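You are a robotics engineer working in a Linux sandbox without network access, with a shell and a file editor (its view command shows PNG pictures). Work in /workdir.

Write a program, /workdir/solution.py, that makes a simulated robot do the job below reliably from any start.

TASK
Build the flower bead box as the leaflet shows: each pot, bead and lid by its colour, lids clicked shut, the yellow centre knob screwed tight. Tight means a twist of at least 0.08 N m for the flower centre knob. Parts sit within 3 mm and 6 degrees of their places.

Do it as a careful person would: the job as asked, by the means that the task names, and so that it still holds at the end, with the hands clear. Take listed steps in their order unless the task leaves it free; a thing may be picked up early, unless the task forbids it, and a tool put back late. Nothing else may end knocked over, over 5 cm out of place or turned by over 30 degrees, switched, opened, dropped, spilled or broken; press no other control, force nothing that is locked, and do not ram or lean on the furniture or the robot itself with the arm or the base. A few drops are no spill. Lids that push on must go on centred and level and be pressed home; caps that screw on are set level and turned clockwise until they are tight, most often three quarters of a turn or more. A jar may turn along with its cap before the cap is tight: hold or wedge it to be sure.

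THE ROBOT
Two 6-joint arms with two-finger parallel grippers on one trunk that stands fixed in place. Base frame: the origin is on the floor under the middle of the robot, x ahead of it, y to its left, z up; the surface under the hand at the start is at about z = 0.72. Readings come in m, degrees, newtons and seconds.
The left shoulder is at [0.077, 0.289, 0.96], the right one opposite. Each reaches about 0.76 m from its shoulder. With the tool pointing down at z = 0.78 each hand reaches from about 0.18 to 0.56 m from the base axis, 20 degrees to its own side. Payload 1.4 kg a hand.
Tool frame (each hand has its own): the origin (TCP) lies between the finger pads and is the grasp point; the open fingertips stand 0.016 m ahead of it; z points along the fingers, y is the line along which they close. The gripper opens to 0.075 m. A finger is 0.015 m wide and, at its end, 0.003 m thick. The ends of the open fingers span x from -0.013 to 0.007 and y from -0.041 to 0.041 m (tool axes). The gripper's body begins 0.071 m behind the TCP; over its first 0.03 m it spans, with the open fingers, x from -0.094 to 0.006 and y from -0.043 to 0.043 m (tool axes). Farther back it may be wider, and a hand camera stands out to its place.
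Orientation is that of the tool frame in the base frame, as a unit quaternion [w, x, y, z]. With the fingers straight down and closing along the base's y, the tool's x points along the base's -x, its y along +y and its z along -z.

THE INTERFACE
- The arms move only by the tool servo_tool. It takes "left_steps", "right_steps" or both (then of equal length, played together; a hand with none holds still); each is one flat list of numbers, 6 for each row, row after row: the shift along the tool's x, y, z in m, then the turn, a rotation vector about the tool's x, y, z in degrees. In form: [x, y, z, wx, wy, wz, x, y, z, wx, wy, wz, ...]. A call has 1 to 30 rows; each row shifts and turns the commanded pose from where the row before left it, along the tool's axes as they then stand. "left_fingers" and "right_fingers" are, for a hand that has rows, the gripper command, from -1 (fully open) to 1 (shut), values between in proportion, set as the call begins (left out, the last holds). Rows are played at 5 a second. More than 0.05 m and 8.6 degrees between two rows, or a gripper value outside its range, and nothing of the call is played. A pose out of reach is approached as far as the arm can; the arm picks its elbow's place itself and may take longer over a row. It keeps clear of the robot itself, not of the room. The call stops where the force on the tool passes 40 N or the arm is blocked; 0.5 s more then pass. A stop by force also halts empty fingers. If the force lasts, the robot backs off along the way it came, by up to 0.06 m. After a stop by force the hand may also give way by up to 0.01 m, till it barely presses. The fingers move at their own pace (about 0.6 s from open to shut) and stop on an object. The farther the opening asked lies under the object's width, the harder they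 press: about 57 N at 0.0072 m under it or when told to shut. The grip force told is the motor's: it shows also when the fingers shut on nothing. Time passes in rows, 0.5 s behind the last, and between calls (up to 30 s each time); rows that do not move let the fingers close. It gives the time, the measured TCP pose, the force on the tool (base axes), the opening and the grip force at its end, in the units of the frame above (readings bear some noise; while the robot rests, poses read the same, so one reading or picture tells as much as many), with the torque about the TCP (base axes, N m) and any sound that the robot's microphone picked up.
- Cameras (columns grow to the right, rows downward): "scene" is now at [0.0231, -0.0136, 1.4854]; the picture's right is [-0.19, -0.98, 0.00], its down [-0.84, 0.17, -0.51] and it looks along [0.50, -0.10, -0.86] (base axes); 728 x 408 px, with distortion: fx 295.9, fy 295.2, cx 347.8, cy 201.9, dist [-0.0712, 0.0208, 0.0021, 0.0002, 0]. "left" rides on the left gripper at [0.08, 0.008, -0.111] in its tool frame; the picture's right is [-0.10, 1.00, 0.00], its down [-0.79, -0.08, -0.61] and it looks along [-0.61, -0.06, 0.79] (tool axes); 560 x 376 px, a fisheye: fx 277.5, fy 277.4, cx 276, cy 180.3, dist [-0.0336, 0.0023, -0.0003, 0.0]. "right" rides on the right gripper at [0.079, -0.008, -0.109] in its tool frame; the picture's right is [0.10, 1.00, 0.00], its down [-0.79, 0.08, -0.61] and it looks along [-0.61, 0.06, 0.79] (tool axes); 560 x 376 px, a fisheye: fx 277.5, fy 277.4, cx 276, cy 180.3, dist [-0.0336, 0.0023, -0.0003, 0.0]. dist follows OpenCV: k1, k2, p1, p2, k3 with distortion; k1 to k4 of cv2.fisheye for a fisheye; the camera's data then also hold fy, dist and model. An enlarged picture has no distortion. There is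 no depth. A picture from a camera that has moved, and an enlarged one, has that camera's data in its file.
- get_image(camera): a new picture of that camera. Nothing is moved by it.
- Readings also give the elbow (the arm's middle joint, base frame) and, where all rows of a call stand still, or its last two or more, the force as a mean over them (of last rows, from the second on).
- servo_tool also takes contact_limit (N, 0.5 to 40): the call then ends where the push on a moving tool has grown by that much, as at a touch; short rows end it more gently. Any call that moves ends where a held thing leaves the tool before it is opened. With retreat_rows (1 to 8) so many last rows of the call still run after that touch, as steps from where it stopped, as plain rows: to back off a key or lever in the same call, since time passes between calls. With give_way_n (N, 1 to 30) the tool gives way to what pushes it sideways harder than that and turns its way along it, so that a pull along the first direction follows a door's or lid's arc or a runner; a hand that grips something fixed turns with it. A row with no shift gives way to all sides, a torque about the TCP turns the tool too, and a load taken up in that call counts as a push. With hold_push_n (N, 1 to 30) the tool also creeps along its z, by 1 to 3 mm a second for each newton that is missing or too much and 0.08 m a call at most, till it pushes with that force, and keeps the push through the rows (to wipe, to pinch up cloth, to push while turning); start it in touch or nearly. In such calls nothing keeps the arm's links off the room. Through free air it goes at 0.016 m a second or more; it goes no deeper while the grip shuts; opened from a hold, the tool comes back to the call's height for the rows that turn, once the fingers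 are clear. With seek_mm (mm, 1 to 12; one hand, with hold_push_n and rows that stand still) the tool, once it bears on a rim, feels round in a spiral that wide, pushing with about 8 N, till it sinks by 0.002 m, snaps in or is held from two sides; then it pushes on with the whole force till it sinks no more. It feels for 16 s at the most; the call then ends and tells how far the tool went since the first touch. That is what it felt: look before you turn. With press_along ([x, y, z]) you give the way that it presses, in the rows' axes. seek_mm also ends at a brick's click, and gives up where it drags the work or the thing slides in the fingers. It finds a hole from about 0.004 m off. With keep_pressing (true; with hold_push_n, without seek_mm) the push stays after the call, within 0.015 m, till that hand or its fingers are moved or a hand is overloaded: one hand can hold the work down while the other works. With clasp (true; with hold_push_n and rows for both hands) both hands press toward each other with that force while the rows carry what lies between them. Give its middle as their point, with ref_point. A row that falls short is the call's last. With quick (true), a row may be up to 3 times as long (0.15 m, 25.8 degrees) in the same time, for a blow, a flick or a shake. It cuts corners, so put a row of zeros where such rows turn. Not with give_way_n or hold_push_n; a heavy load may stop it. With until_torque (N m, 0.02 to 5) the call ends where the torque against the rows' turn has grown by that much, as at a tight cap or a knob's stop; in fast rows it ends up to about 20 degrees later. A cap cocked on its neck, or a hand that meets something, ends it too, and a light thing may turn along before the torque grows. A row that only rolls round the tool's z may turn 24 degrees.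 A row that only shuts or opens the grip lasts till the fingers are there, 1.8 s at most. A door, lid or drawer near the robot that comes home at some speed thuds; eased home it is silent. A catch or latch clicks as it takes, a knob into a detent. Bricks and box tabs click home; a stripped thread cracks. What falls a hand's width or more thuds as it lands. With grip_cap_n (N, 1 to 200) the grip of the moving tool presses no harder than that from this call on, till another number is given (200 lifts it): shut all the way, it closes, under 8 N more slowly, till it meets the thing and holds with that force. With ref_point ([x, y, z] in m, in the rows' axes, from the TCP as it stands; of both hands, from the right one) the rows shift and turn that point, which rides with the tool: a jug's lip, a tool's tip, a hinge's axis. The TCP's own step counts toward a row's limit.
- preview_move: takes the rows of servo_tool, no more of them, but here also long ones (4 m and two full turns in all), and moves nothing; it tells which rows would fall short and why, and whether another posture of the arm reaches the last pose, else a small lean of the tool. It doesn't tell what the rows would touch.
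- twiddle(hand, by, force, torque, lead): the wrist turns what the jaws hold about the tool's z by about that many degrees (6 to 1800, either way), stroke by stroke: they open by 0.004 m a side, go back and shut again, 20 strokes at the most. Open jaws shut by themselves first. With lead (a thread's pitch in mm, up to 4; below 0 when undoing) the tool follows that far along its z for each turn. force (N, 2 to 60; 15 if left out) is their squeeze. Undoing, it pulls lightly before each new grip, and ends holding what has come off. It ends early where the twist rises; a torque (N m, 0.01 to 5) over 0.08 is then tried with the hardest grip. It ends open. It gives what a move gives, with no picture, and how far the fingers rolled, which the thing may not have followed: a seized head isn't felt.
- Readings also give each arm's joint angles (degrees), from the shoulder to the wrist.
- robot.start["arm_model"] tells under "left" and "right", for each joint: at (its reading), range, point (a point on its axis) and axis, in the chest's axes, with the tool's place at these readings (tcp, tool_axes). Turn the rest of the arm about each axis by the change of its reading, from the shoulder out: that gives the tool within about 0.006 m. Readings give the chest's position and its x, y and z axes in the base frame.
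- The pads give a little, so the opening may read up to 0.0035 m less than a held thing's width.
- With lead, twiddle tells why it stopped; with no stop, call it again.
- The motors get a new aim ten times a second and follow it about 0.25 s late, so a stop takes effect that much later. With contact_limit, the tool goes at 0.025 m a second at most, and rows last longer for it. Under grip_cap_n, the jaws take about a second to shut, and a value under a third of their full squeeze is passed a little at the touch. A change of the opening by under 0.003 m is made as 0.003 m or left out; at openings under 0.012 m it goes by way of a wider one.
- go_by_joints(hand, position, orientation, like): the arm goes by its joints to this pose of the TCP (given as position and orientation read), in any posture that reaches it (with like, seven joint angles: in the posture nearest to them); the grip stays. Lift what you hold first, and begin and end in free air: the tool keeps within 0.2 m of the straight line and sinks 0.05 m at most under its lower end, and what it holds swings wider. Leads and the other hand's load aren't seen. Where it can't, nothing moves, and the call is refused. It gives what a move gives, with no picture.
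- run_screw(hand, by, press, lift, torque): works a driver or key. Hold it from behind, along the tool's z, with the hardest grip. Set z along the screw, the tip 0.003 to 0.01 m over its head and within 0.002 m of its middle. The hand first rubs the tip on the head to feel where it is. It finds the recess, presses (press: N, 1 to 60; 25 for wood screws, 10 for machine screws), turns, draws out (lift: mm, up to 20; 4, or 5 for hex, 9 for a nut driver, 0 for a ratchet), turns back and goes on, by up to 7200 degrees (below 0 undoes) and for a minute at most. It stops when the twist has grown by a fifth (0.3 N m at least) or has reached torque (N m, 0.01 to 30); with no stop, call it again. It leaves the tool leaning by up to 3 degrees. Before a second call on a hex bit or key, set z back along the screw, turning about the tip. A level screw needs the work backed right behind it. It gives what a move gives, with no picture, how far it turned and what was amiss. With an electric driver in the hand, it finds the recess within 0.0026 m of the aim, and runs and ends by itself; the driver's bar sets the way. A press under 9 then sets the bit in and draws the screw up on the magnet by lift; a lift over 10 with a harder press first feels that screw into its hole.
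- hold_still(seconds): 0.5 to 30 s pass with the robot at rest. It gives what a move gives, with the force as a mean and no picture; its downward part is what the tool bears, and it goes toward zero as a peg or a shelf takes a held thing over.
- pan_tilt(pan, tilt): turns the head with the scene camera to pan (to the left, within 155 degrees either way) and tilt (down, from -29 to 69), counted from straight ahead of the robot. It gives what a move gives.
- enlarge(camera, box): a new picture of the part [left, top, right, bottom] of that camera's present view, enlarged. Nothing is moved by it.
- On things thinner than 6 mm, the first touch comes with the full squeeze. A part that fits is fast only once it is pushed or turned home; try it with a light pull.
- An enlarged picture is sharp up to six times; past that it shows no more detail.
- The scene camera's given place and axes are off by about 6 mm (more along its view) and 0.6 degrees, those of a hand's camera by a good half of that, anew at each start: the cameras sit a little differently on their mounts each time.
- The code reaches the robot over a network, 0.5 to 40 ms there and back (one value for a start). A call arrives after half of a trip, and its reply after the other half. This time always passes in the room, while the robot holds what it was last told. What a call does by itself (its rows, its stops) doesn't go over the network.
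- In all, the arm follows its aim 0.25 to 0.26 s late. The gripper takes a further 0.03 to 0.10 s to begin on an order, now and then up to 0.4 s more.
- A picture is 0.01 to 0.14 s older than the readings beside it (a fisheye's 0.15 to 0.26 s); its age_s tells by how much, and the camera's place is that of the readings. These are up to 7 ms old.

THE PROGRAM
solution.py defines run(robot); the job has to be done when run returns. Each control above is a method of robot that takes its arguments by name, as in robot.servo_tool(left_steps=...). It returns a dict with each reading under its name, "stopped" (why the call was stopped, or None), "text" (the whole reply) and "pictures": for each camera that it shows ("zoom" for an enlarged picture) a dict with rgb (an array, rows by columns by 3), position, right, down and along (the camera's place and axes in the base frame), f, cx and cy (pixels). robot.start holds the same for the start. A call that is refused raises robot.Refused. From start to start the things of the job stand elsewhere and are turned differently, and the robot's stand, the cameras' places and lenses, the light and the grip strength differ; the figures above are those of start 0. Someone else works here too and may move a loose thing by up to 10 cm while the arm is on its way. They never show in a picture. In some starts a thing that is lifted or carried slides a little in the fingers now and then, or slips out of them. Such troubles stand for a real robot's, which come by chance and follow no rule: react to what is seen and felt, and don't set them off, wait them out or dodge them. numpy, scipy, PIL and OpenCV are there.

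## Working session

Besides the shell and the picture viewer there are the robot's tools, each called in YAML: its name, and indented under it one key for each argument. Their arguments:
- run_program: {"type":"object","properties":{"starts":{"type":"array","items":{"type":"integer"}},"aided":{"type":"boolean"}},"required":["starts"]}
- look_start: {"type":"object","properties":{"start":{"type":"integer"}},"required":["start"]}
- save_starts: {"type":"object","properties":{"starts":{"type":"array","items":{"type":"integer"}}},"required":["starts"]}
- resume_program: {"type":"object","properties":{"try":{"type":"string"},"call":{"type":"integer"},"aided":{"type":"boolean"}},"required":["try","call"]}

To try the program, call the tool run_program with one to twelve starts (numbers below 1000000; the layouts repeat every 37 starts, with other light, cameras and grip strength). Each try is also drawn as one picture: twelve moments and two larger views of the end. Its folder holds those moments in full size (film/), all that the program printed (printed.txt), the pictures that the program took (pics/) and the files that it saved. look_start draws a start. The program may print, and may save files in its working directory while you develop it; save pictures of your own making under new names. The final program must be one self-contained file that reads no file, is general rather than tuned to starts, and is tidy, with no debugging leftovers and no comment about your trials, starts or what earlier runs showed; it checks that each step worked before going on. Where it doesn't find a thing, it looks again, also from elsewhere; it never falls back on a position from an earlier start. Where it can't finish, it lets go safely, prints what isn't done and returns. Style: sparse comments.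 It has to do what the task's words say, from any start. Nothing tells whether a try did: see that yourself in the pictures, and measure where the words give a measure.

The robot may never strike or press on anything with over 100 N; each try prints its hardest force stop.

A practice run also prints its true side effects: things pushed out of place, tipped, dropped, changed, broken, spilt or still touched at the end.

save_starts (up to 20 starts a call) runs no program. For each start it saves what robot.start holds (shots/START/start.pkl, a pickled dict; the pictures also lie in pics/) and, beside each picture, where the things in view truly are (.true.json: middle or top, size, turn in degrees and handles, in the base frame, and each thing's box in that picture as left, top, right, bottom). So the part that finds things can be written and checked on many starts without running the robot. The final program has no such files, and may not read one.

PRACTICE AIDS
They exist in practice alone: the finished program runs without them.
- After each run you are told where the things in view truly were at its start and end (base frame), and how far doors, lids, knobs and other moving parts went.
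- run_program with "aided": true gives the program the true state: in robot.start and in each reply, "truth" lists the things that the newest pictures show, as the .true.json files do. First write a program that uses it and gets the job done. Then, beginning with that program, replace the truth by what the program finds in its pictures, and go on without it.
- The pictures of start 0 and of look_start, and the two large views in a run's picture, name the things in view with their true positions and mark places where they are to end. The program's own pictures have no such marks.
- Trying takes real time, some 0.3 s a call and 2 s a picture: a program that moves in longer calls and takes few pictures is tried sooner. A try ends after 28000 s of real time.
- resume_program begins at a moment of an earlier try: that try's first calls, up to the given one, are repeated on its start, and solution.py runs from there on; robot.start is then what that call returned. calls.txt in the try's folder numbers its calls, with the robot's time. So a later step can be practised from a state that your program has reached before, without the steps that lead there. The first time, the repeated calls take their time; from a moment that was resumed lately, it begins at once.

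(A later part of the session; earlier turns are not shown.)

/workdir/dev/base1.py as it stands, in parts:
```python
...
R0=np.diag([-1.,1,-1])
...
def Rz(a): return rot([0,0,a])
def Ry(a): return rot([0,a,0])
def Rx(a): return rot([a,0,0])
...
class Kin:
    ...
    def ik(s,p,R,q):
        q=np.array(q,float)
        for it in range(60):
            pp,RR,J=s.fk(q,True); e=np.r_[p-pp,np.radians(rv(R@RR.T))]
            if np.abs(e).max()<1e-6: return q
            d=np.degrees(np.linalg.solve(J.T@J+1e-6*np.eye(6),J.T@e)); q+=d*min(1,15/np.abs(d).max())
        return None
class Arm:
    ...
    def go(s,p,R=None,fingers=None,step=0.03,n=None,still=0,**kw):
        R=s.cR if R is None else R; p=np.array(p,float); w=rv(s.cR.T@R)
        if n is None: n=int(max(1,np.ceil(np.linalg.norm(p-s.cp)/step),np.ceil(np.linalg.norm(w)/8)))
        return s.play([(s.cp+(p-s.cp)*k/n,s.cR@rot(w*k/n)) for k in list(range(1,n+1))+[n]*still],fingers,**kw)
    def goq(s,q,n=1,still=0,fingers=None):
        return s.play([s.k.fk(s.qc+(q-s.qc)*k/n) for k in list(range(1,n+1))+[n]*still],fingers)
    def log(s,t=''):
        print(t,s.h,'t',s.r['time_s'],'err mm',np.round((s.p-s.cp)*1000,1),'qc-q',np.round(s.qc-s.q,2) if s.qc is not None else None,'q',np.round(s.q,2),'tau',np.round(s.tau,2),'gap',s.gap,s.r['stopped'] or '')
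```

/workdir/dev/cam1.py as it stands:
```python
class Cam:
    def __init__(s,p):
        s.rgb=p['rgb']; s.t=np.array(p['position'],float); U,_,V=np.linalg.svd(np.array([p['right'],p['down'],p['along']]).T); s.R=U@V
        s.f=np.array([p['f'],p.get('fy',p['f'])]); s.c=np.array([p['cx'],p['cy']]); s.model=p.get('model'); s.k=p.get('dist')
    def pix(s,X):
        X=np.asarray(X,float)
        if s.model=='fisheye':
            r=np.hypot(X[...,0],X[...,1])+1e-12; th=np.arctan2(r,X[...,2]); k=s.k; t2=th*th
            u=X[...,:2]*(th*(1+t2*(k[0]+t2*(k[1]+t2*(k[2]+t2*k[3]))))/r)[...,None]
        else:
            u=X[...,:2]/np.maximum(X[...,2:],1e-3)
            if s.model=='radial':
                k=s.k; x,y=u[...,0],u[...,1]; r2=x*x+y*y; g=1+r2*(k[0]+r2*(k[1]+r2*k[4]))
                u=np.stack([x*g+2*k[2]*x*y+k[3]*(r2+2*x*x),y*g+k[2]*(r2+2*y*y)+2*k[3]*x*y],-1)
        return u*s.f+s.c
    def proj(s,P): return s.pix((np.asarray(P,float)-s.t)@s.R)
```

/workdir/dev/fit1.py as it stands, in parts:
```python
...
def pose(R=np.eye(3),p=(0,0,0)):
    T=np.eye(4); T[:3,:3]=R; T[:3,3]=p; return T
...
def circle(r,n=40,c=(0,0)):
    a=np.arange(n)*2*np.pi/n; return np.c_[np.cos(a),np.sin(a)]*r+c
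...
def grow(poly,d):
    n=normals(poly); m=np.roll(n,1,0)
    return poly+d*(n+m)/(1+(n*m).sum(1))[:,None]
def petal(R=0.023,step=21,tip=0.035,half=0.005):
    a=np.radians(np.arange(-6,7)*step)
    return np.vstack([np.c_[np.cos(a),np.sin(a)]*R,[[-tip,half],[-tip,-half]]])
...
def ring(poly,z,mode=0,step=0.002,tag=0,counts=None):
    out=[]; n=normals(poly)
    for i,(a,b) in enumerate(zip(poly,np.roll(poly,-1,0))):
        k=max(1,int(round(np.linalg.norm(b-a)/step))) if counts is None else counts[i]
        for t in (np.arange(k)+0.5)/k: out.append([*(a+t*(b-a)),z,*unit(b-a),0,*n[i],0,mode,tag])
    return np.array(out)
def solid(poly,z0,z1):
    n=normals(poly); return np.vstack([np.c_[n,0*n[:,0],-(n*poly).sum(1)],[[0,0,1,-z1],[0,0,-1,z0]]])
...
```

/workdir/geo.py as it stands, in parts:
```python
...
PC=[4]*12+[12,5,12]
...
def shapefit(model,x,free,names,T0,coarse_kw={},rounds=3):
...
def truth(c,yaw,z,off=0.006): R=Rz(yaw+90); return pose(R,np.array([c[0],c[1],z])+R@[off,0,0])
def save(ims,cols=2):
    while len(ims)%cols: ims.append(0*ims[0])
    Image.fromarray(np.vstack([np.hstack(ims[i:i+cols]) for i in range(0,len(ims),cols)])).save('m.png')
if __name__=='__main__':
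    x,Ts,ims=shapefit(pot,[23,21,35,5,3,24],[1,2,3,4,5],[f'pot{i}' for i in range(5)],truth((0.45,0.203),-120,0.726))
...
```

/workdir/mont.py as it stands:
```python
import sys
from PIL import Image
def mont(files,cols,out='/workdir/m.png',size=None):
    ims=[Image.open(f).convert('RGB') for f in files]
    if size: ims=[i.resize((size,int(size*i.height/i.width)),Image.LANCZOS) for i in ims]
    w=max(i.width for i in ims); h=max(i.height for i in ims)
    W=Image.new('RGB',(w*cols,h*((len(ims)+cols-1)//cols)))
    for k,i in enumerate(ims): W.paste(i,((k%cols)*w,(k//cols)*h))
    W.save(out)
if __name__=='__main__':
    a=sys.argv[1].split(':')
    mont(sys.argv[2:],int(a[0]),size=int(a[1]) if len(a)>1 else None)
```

View /workdir/m.png

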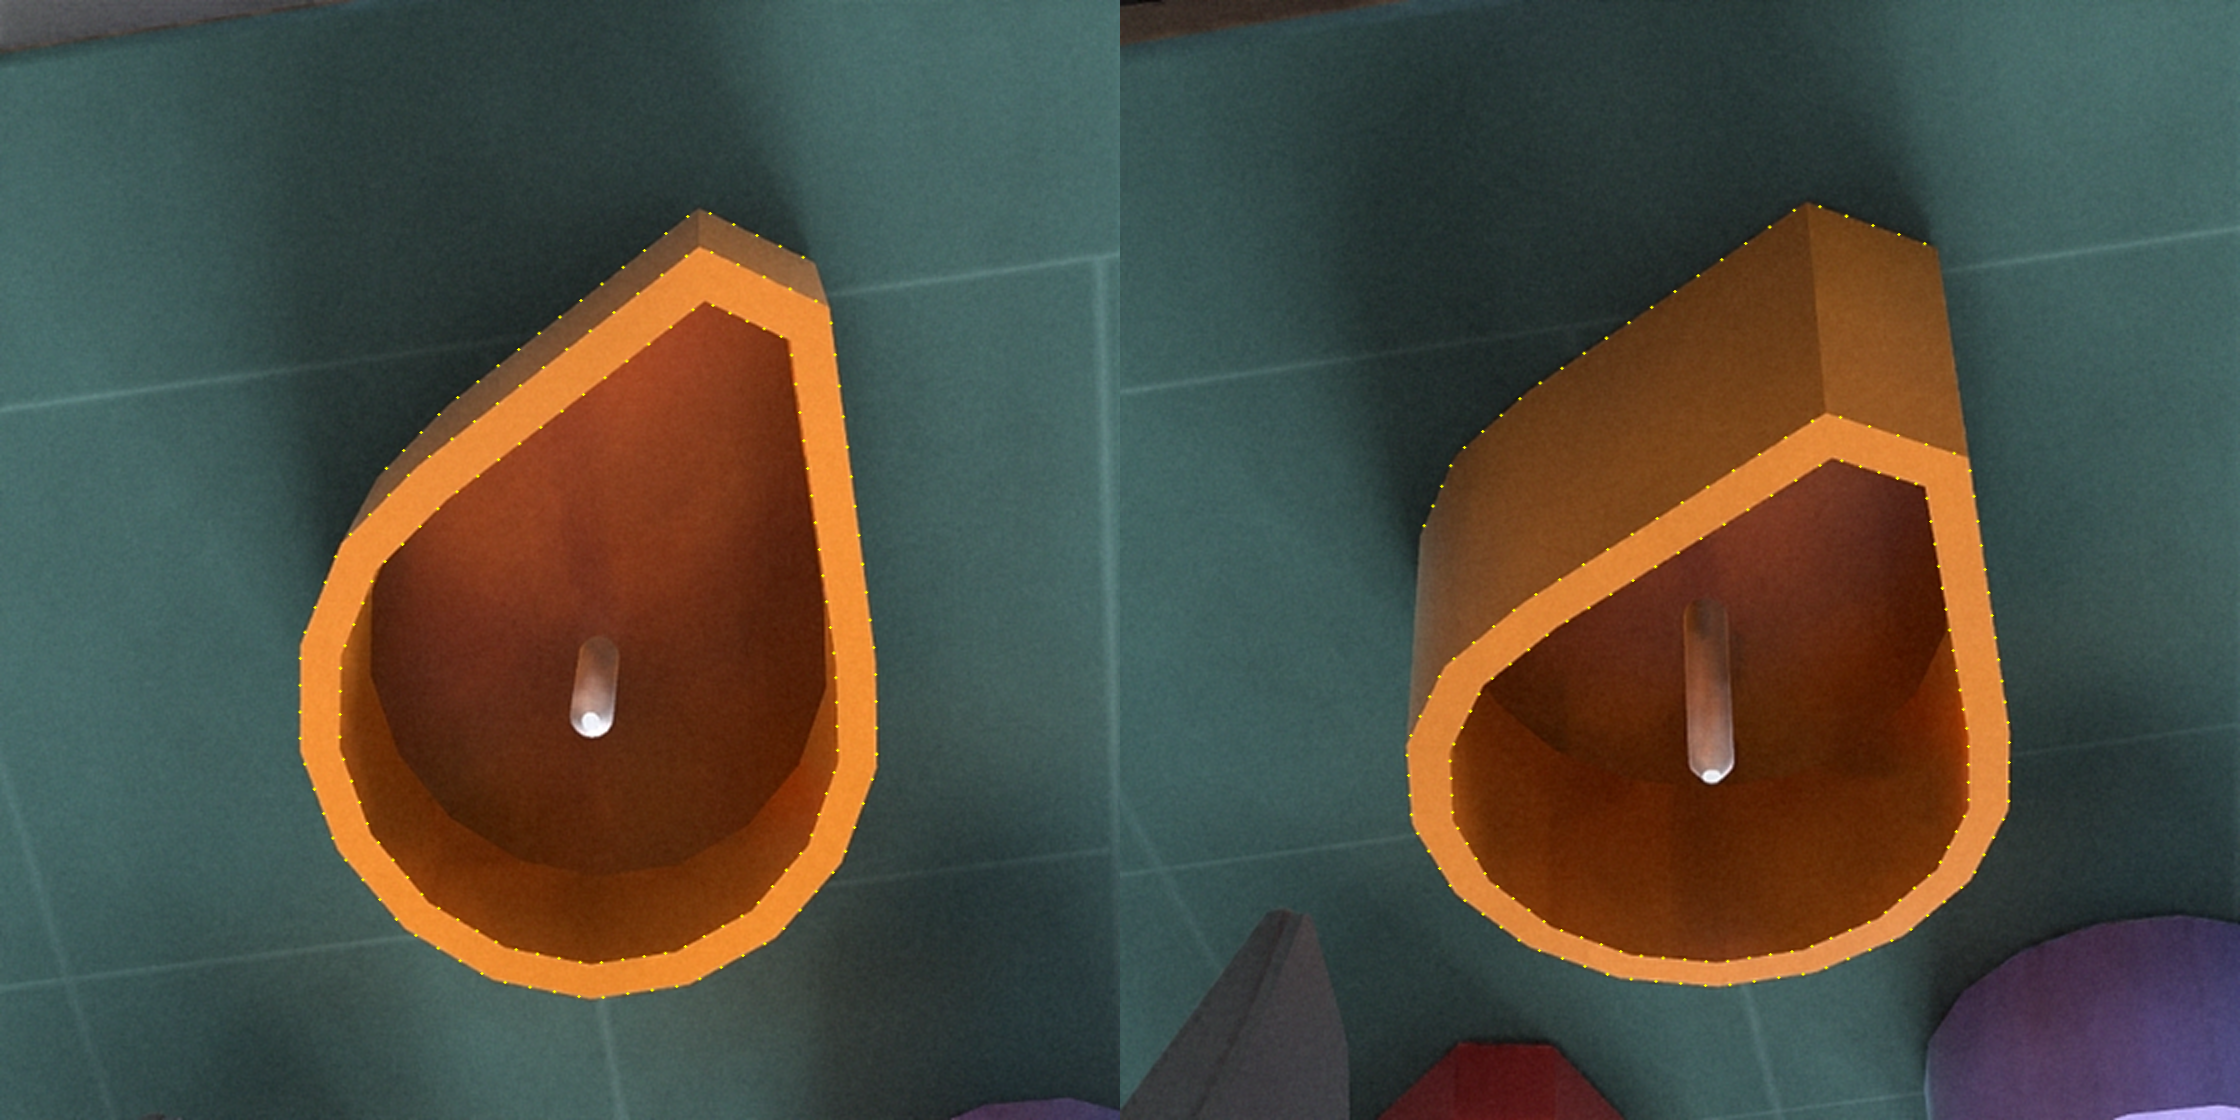

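```bash
cd /workdir; cat > geo2.py <<'E'
exec(open('geo.py').read().split("if __name__")[0])
import sys
def rep(E):
    out=[]
    for k in range(5):
        R=Rz(72*k); F=E.copy()
        for i in (0,3,6): F[:,i:i+3]=E[:,i:i+3]@R.T
        out.append(F)
    return np.vstack(out)
def foot(x):
    r,zf,dot,lobe,zl,zp,rp,g,zr,zs,rs,g2,zr2=np.array(x)/1e3
    c=np.array([r,0]); o=petal()+c
    L=ring(circle(lobe,32,c),zl,0,counts=[2]*32); a=np.abs(np.arange(64)+0.5-32)/64*360; L=L[a>85]
    B=ring(circle(lobe,32,c),0,1,counts=[2]*32)[a>85]
    E=rep(np.vstack([ring(circle(dot,24,c),zf,0,counts=[1]*24),L,B,ring(grow(o,g),zr,0,counts=[2]*12+[6,2,6]),ring(grow(o,g2),zr2,0,counts=[2]*12+[6,2,6])]))
    E=np.vstack([E,ring(circle(rp,32),zp,0,counts=[1]*32),ring(circle(rs,16),zs,0,counts=[1]*16)])
    return E,[solid(circle(rp,16),0,zp)]+[solid(grow(o,0.002)@Rz(72*k)[:2,:2].T,0,zr-0.0005) for k in range(5)][:0]
def lid(x):
    zt,ch,zb,zg,rg,a0=np.array(x)/1e3
    o=petal(); g=circle(rg,8)@Rz(a0*1e3)[:2,:2].T
    return np.vstack([ring(o,zt-ch,2,counts=PC),ring(o,zb,1,counts=PC),ring(g,zg,0,counts=[4]*8)]),[solid(circle(0.0075,8),zt,zg-0.003)]
def knob(x):
    R,t,zt,r,amp,a0=np.array(x)/1e3
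    a=np.arange(80)*2*np.pi/80; g=np.c_[np.cos(a),np.sin(a)]*(r+amp*np.cos(10*(a-np.radians(a0*1e3))))[:,None]
    return np.vstack([ring(circle(R,32),t,0,counts=[3]*32),ring(circle(R,32),0,1,counts=[3]*32),ring(g,zt,0,counts=[1]*80)]),[solid(circle(r+amp,16),t,zt-0.001)]
if sys.argv[1]=='foot':
    T=pose(np.eye(3),[0.526-0.0057,-0.08,0.726])
    x,Ts,ims=shapefit(foot,[60,8,12,33,8,40,10,3.0,14,50,2.3,2,14],[1,2,3,4,5,6,7,8,9,10,11,12],['foot0','foot1','foot2','foot3','footc0','footd0','footc1','footd1'][:4],T,dict(reach=30,yaws=(-2,0,2),scales=(0.96,0.98,1,1.02,1.04)),4)
    save(ims[:2])
if sys.argv[1]=='lid':
    x,Ts,ims=shapefit(lid,[8,0.5,5,23.5,4.5,0],[2,3,4,5],[f'lid{i}' for i in range(4)],truth((0.449,-0.307),-75,0.726),dict(yaws=(-2,0,2),scales=(0.96,0.98,1,1.02,1.04)),4)
    save(ims[:2])
if sys.argv[1]=='knob':
    x,Ts,ims=shapefit(knob,[27,3,19,15,0.7,0],[1,2,3,4,5],[f'knob{i}' for i in range(2)],pose(np.eye(3),[0.455,-0.475,0.726]),dict(reach=80,yaws=range(0,36,4),scales=(0.96,0.98,1,1.02,1.04)),4)
    save(ims[:2])
E
python3 geo2.py lid; cp m.png m1.png; python3 geo2.py knob; cp m.png m2.png;  python3 geo2.py foot; cp m.png m3.png; python3 mont.py 1:1700 m1.png m2.png m3.png
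```

```text
lid0 1.0 lid1 0.51 lid2 0.83 lid3 0.96 
 [ 8.    0.5   5.72 23.32  4.46  0.01] 0.2544260764379077
lid0 1.0 lid1 0.48 lid2 0.99 lid3 1.0 
 [ 8.    0.5   6.17 23.13  4.46  0.07] 0.22054620295946148
lid0 1.0 lid1 0.62 lid2 1.0 lid3 1.0 
 [ 8.    0.5   6.33 23.08  4.46  0.14] 0.21240821067000612
lid0 1.0 lid1 0.64 lid2 1.0 lid3 1.0 
 [ 8.    0.5   6.37 23.03  4.46  0.12] 0.21173417320688653
lid0 dp [3.3 0.7 3.1] dr [ 0.08 -1.59 -1.51]
lid1 dp [3.1 0.8 6.2] dr [ 1.36 -0.34 -0.56]
lid2 dp [-0.6  0.6  3.2] dr [ 1.47 -0.93 -1.68]
lid3 dp [ 1.5 -2.2  2.6] dr [-0.66 -0.93 -1.67]
knob0 0.67 knob1 0.7 
 [27.    2.9  18.91 14.9   0.71  0.07] 0.3008980790446353
knob0 0.69 knob1 0.73 
 [27.    2.86 18.85 14.8   0.71  0.22] 0.29837150966609055
knob0 0.75 knob1 0.78 
 [27.    2.86 18.76 14.72  0.72  0.26] 0.29846874575574106
knob0 0.86 knob1 0.8 
 [27.    2.87 18.72 14.68  0.72  0.4 ] 0.3084290862316484
knob0 dp [ 1.5 -2.6  8.2] dr [-1.12 -1.53 15.8 ]
knob1 dp [ 0.3 -3.1  8.2] dr [-0.42  0.35 16.37]
foot0 0.52 foot1 0.57 foot2 0.51 foot3 0.56 
 [60.    8.16 12.   33.06  7.91 39.97 10.08  3.   13.94 49.84  2.25  2.02 13.89] 0.36406272582196747
foot0 0.62 foot1 0.58 foot2 0.54 foot3 0.59 
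 [60.    8.47 12.02 33.14  7.99 40.13 10.16  3.03 14.   49.92  2.19  2.06 13.97] 0.3652404536151301
foot0 0.71 foot1 0.58 foot2 0.54 foot3 0.63 
 [60.    8.79 12.04 33.21  8.01 40.25 10.26  3.08 14.04 49.98  2.09  2.1  14.1 ] 0.359940858099358
foot0 0.73 foot1 0.59 foot2 0.54 foot3 0.66 
 [60.    9.   12.07 33.28  8.02 40.35 10.38  3.14 14.09 50.05  2.02  2.14 14.23] 0.3554072084092815
foot0 dp [0.3 6.7 2. ] dr [ 0.8   0.08 -1.58]
foot1 dp [4.1 9.7 6. ] dr [ 1.14  0.3  -0.84]
foot2 dp [-0.4  8.5 -0.1] dr [ 0.62  0.7  -1.64]
foot3 dp [1.8 7.3 3.2] dr [ 2.22  0.01 -1.37]
```

View /workdir/m.png

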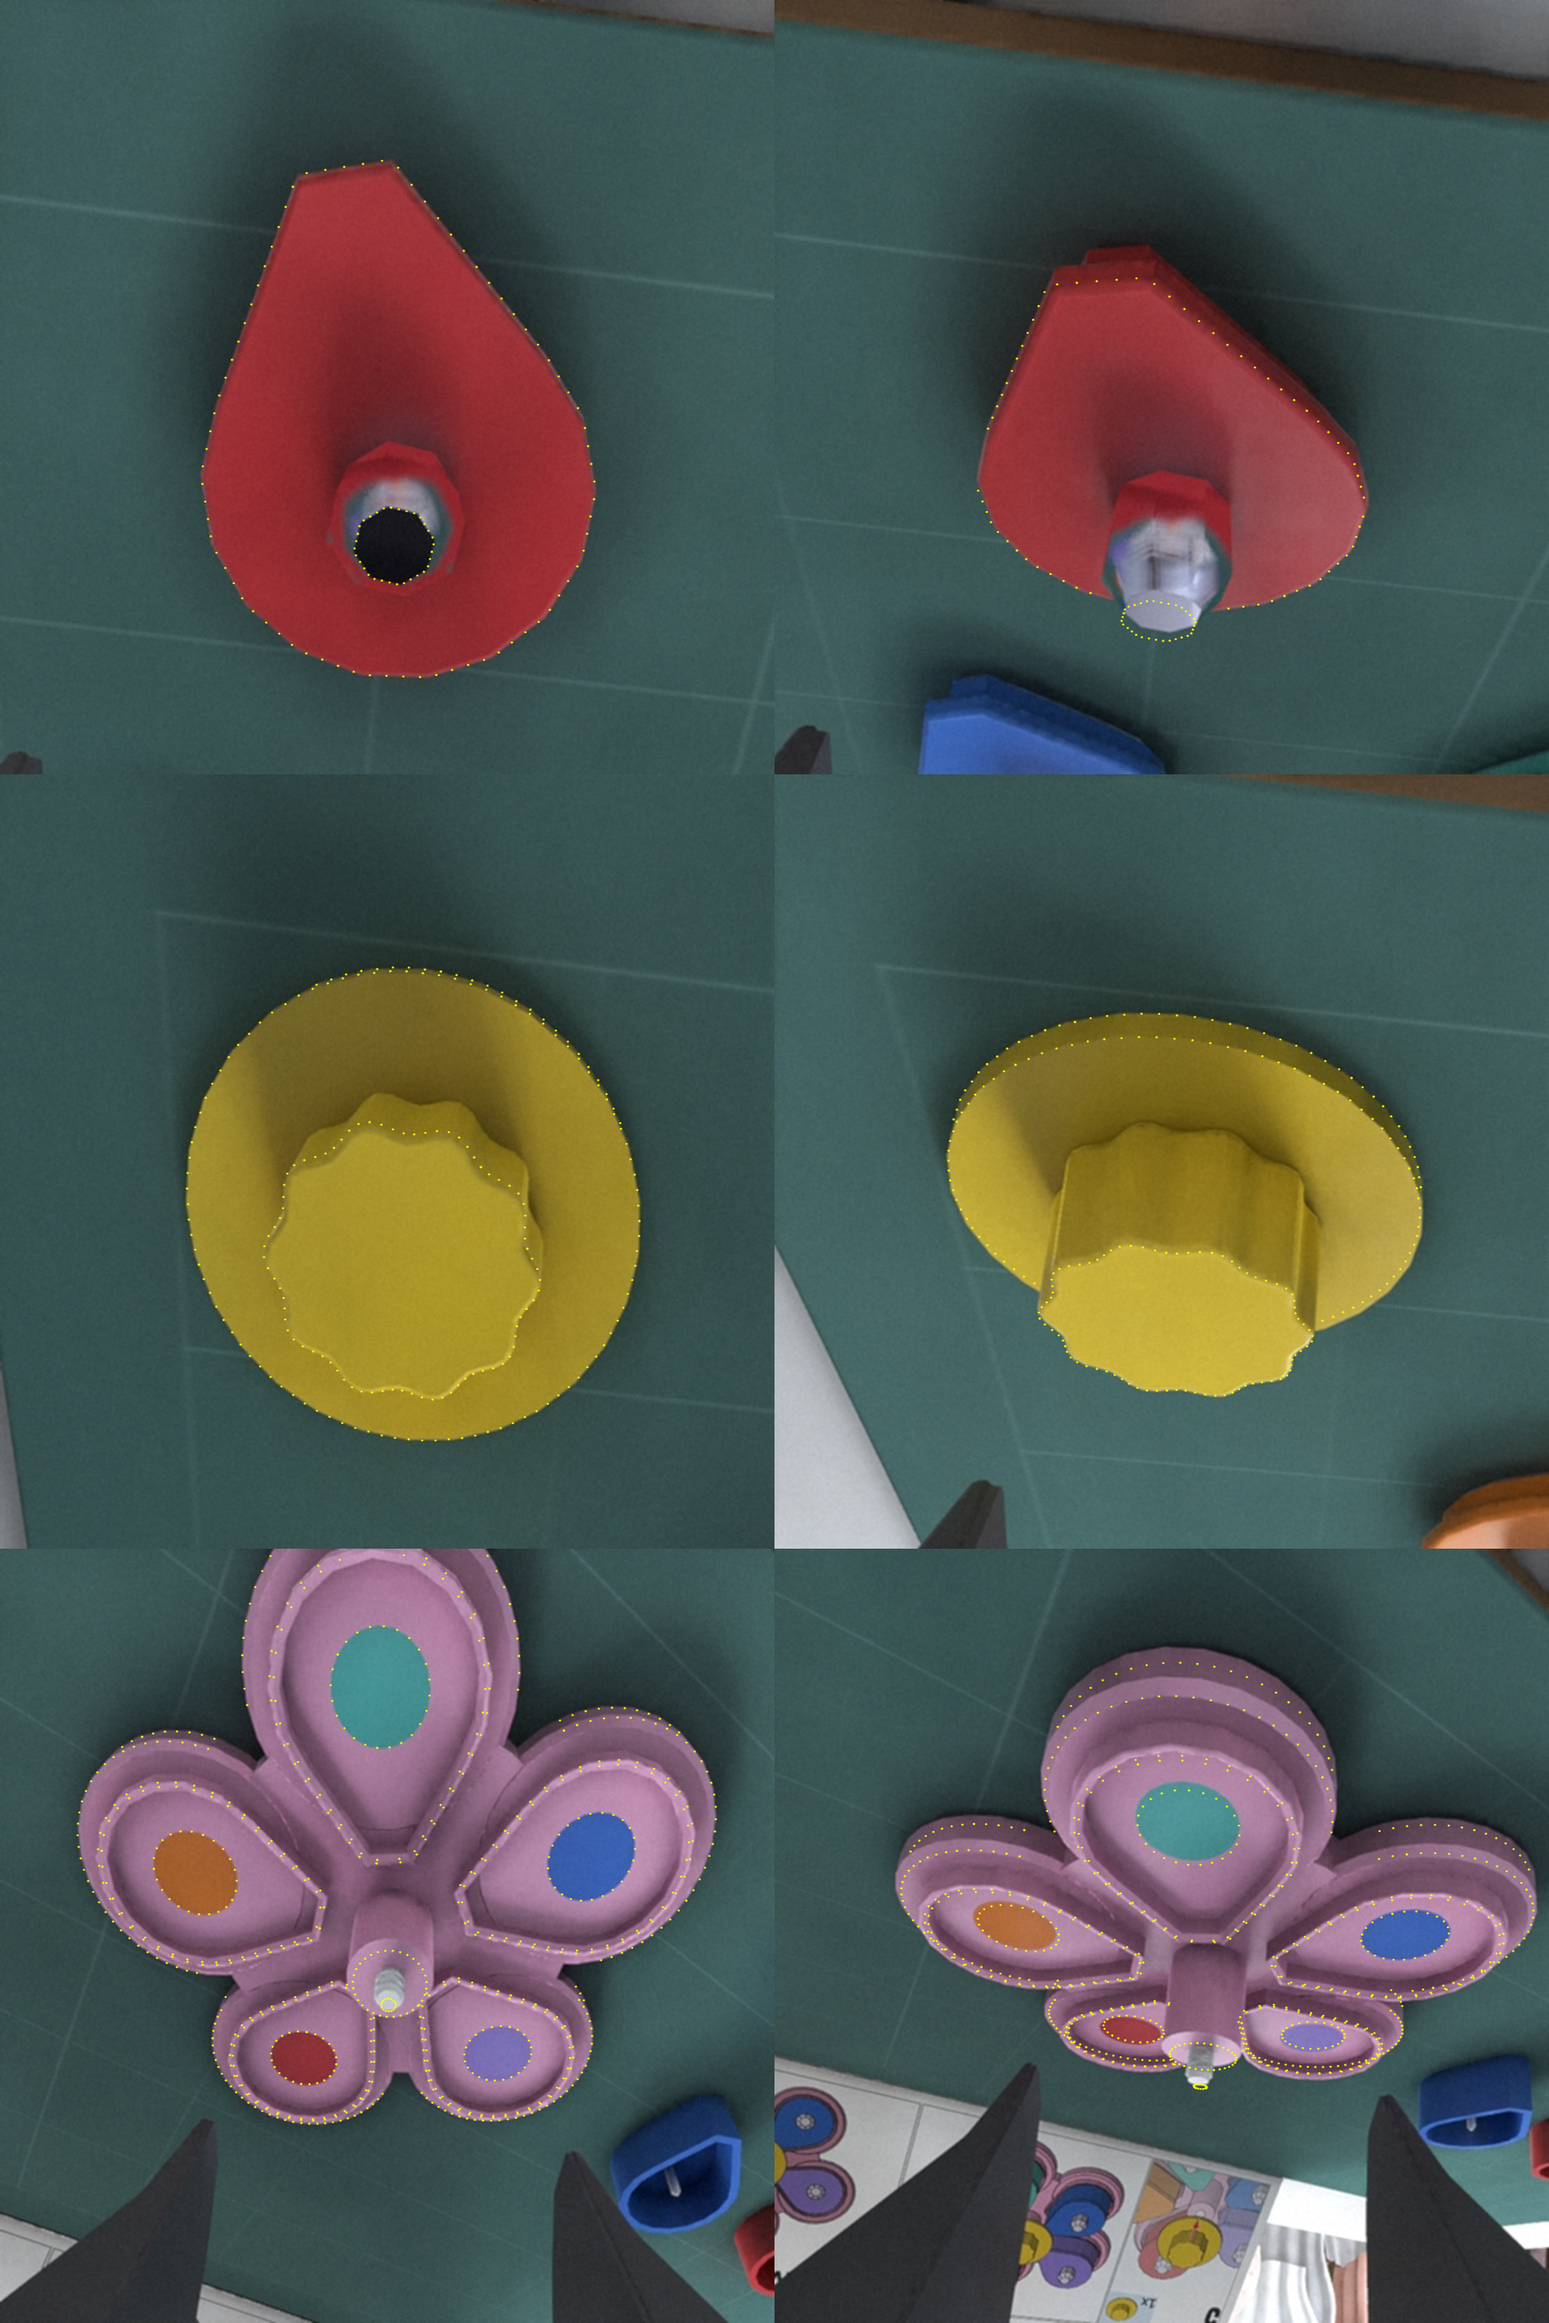

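```bash
cd /workdir; sed -i 's/\[60,8,12,33,8,40,10,3.0,14,50,2.3,2,14\]/[60,10.5,12,33,10,40,10.5,3.0,16,50,2.2,2,16]/; s/(0.96,0.98,1,1.02,1.04)),4)/(0.96,0.98,1,1.02,1.04)),8)/' geo2.py; python3 geo2.py foot | tail -8
```

```text
foot0 0.88 foot1 0.89 foot2 0.86 foot3 0.87 
 [60.    9.23 12.07 33.69  7.17 38.28 12.26  3.49 15.16 48.53  3.08  1.88 15.61] 0.26869547310857367
foot0 0.88 foot1 0.89 foot2 0.86 foot3 0.87 
 [60.    9.24 12.07 33.69  7.16 38.28 12.27  3.49 15.17 48.53  3.08  1.87 15.62] 0.2692992676213748
foot0 dp [0.6 6.9 1.3] dr [ 1.04 -0.34 -1.59]
foot1 dp [2.8 8.4 6.8] dr [ 1.84 -0.53 -1.19]
foot2 dp [-0.1  6.1  2.4] dr [ 1.04  0.11 -1.36]
foot3 dp [2.7 7.1 2.8] dr [ 1.46 -0.92 -1.42]
```

View /workdir/m.png

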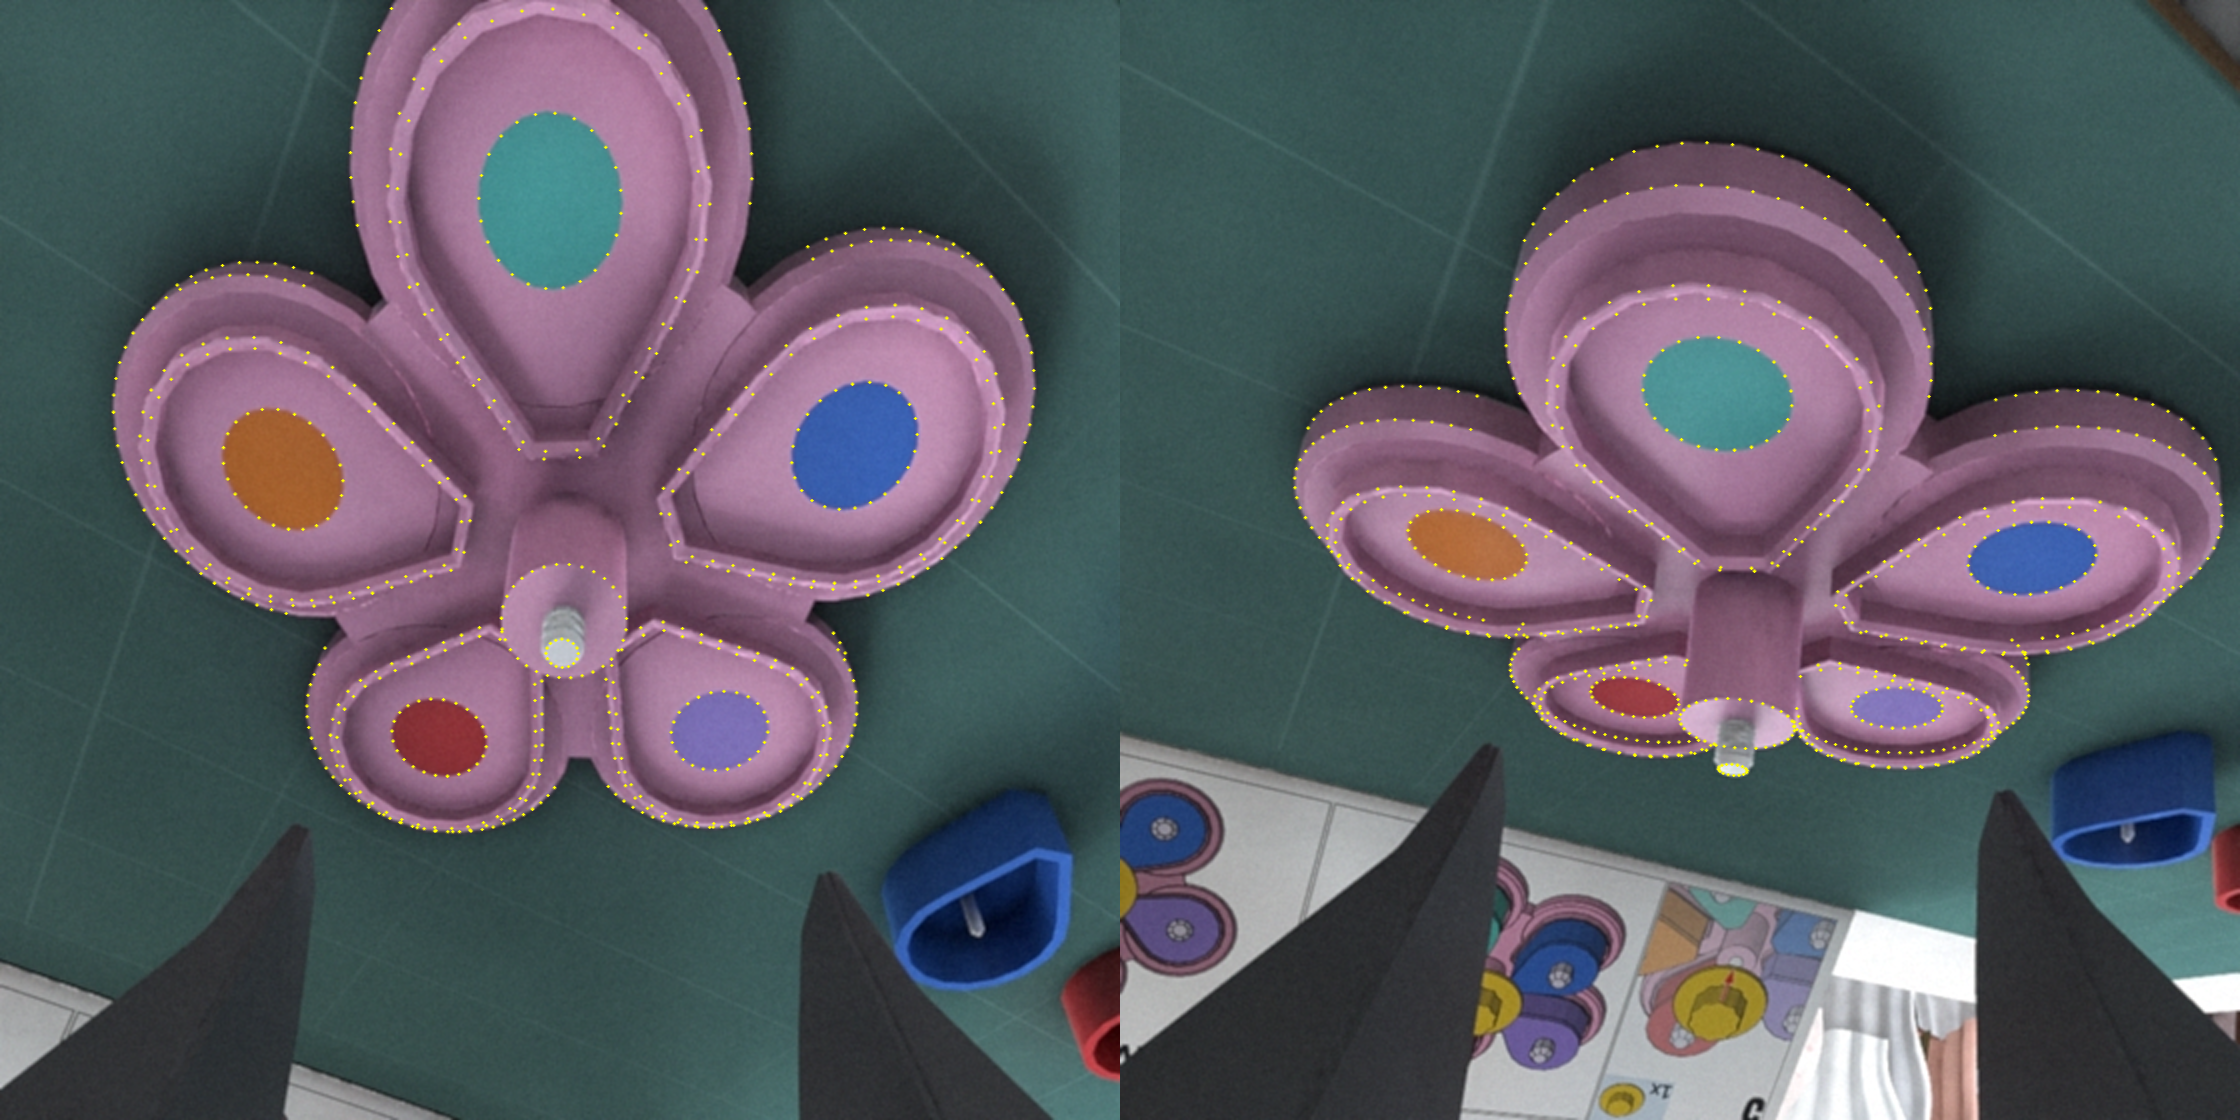

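```bash
cd /workdir; cat dev/base1.py dev/cam1.py > solution.py; cat >> solution.py <<'E'
out={}
def run(robot):
    L=Arm(robot,'left'); R=Arm(robot,'right')
    out['start']={k:v for k,v in robot.start.items() if k!='pictures'}
    foot=np.array([0.47,-0.03,0.74])
    def shoot(a,n):
        cam=np.array([0.08,0.008 if a.h=='left' else -0.008,-0.111])
        p0=robot.start['pictures'][a.h]; C=Cam(p0); S=Arm(robot,a.h)
        C.R=a.R@S.R.T@C.R; C.t=a.p+a.R@S.R.T@(C.t-S.p)
        c=C.proj(foot); h=0.10/np.linalg.norm(foot-C.t)*277
        box=[int(max(0,c[0]-h)),int(max(0,c[1]-h)),int(min(559,c[0]+h)),int(min(375,c[1]+h))]
        r=robot.enlarge(camera=a.h,box=box); p=r['pictures']['zoom']; p['tcp']=(a.p,a.R,a.q,a.qc); out[n]=p
    def view(a,P,yaw,tilt,dist,roll=0,dx=-0.45):
        Rm=Rz(yaw)@Ry(-tilt)@Rx(roll)@R0
        cam=np.array([0.08,0,-0.111]); d=np.array([dx,0,np.sqrt(1-dx*dx)])
        p=np.array(P)-Rm@(cam+d*dist)
        q=a.k.ik(p,Rm,a.q)
        if q is None or (q<a.k.rng[:,0]+3).any() or (q>a.k.rng[:,1]-3).any() or q[2]<25 or p[2]<0.82: print('skip',yaw,tilt,dist,roll,p); return False
        a.go(p,Rm,still=4); a.log('view'); return True
    L.go([0.3,0.4,0.95],R0)
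    for a,b in((R,33),(L,-38)):
        i=0
        for yaw,tilt,dist,roll in [(0,0,.24,0),(0,15,.26,0),(0,30,.28,0),(0,10,.34,0),(40,10,.26,10),(80,0,.26,10),(80,10,.3,25),(-40,10,.26,-10),(-80,0,.26,-10),(-80,10,.3,-25),(0,10,.26,20),(0,10,.26,-20),(0,5,.24,0)]:
            if view(a,foot,b+yaw,tilt,dist,roll): shoot(a,f'{a.h}_v{i}')
            i+=1
        q0=a.qc.copy()
        for j in range(6):
            for k,d in enumerate([2.5,0,-2.5,0] if j!=1 else [-4,0]):
                q=q0.copy(); q[j]+=d; a.goq(q,2,3); shoot(a,f'{a.h}_j{j}_{k}')
        a.go(a.cp+[0,0,0.06]); a.go([0.3,0.4*(1 if a is L else -1),0.95],R0)
    robot.pan_tilt(pan=0,tilt=45)
    def sc(n,P,w):
        p=robot.get_image(camera='scene')['pictures']['scene']; c=Cam(p).proj(P)
        r=robot.enlarge(camera='scene',box=[int(c[0]-w),int(c[1]-w*.56),int(c[0]+w),int(c[1]+w*.56)]); p=r['pictures']['zoom']; p['tcp']=(R.p,R.R,R.q,R.qc); out[n]=p; Image.fromarray(p['rgb']).save(n+'.png')
    P=np.array([0.40,-0.02,1.14])
    R.go([0.4,-0.2,1.1],Rz(45)@Ry(-45)@R0)
    for n,rl in (('fa',-45),('fb',45)):
        R.go(P,Rz(75)@Ry(-90)@R0@Rz(rl),still=3); R.log(n); sc(n,R.p-R.R[:,2]*0.02,62)
        R.go(P,fingers=1,n=5); sc(n+'c',R.p-R.R[:,2]*0.02,62); R.go(P,fingers=-1,n=5)
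    pickle.dump(out,open('out.pkl','wb'))
E
```

```text
(no output)
```

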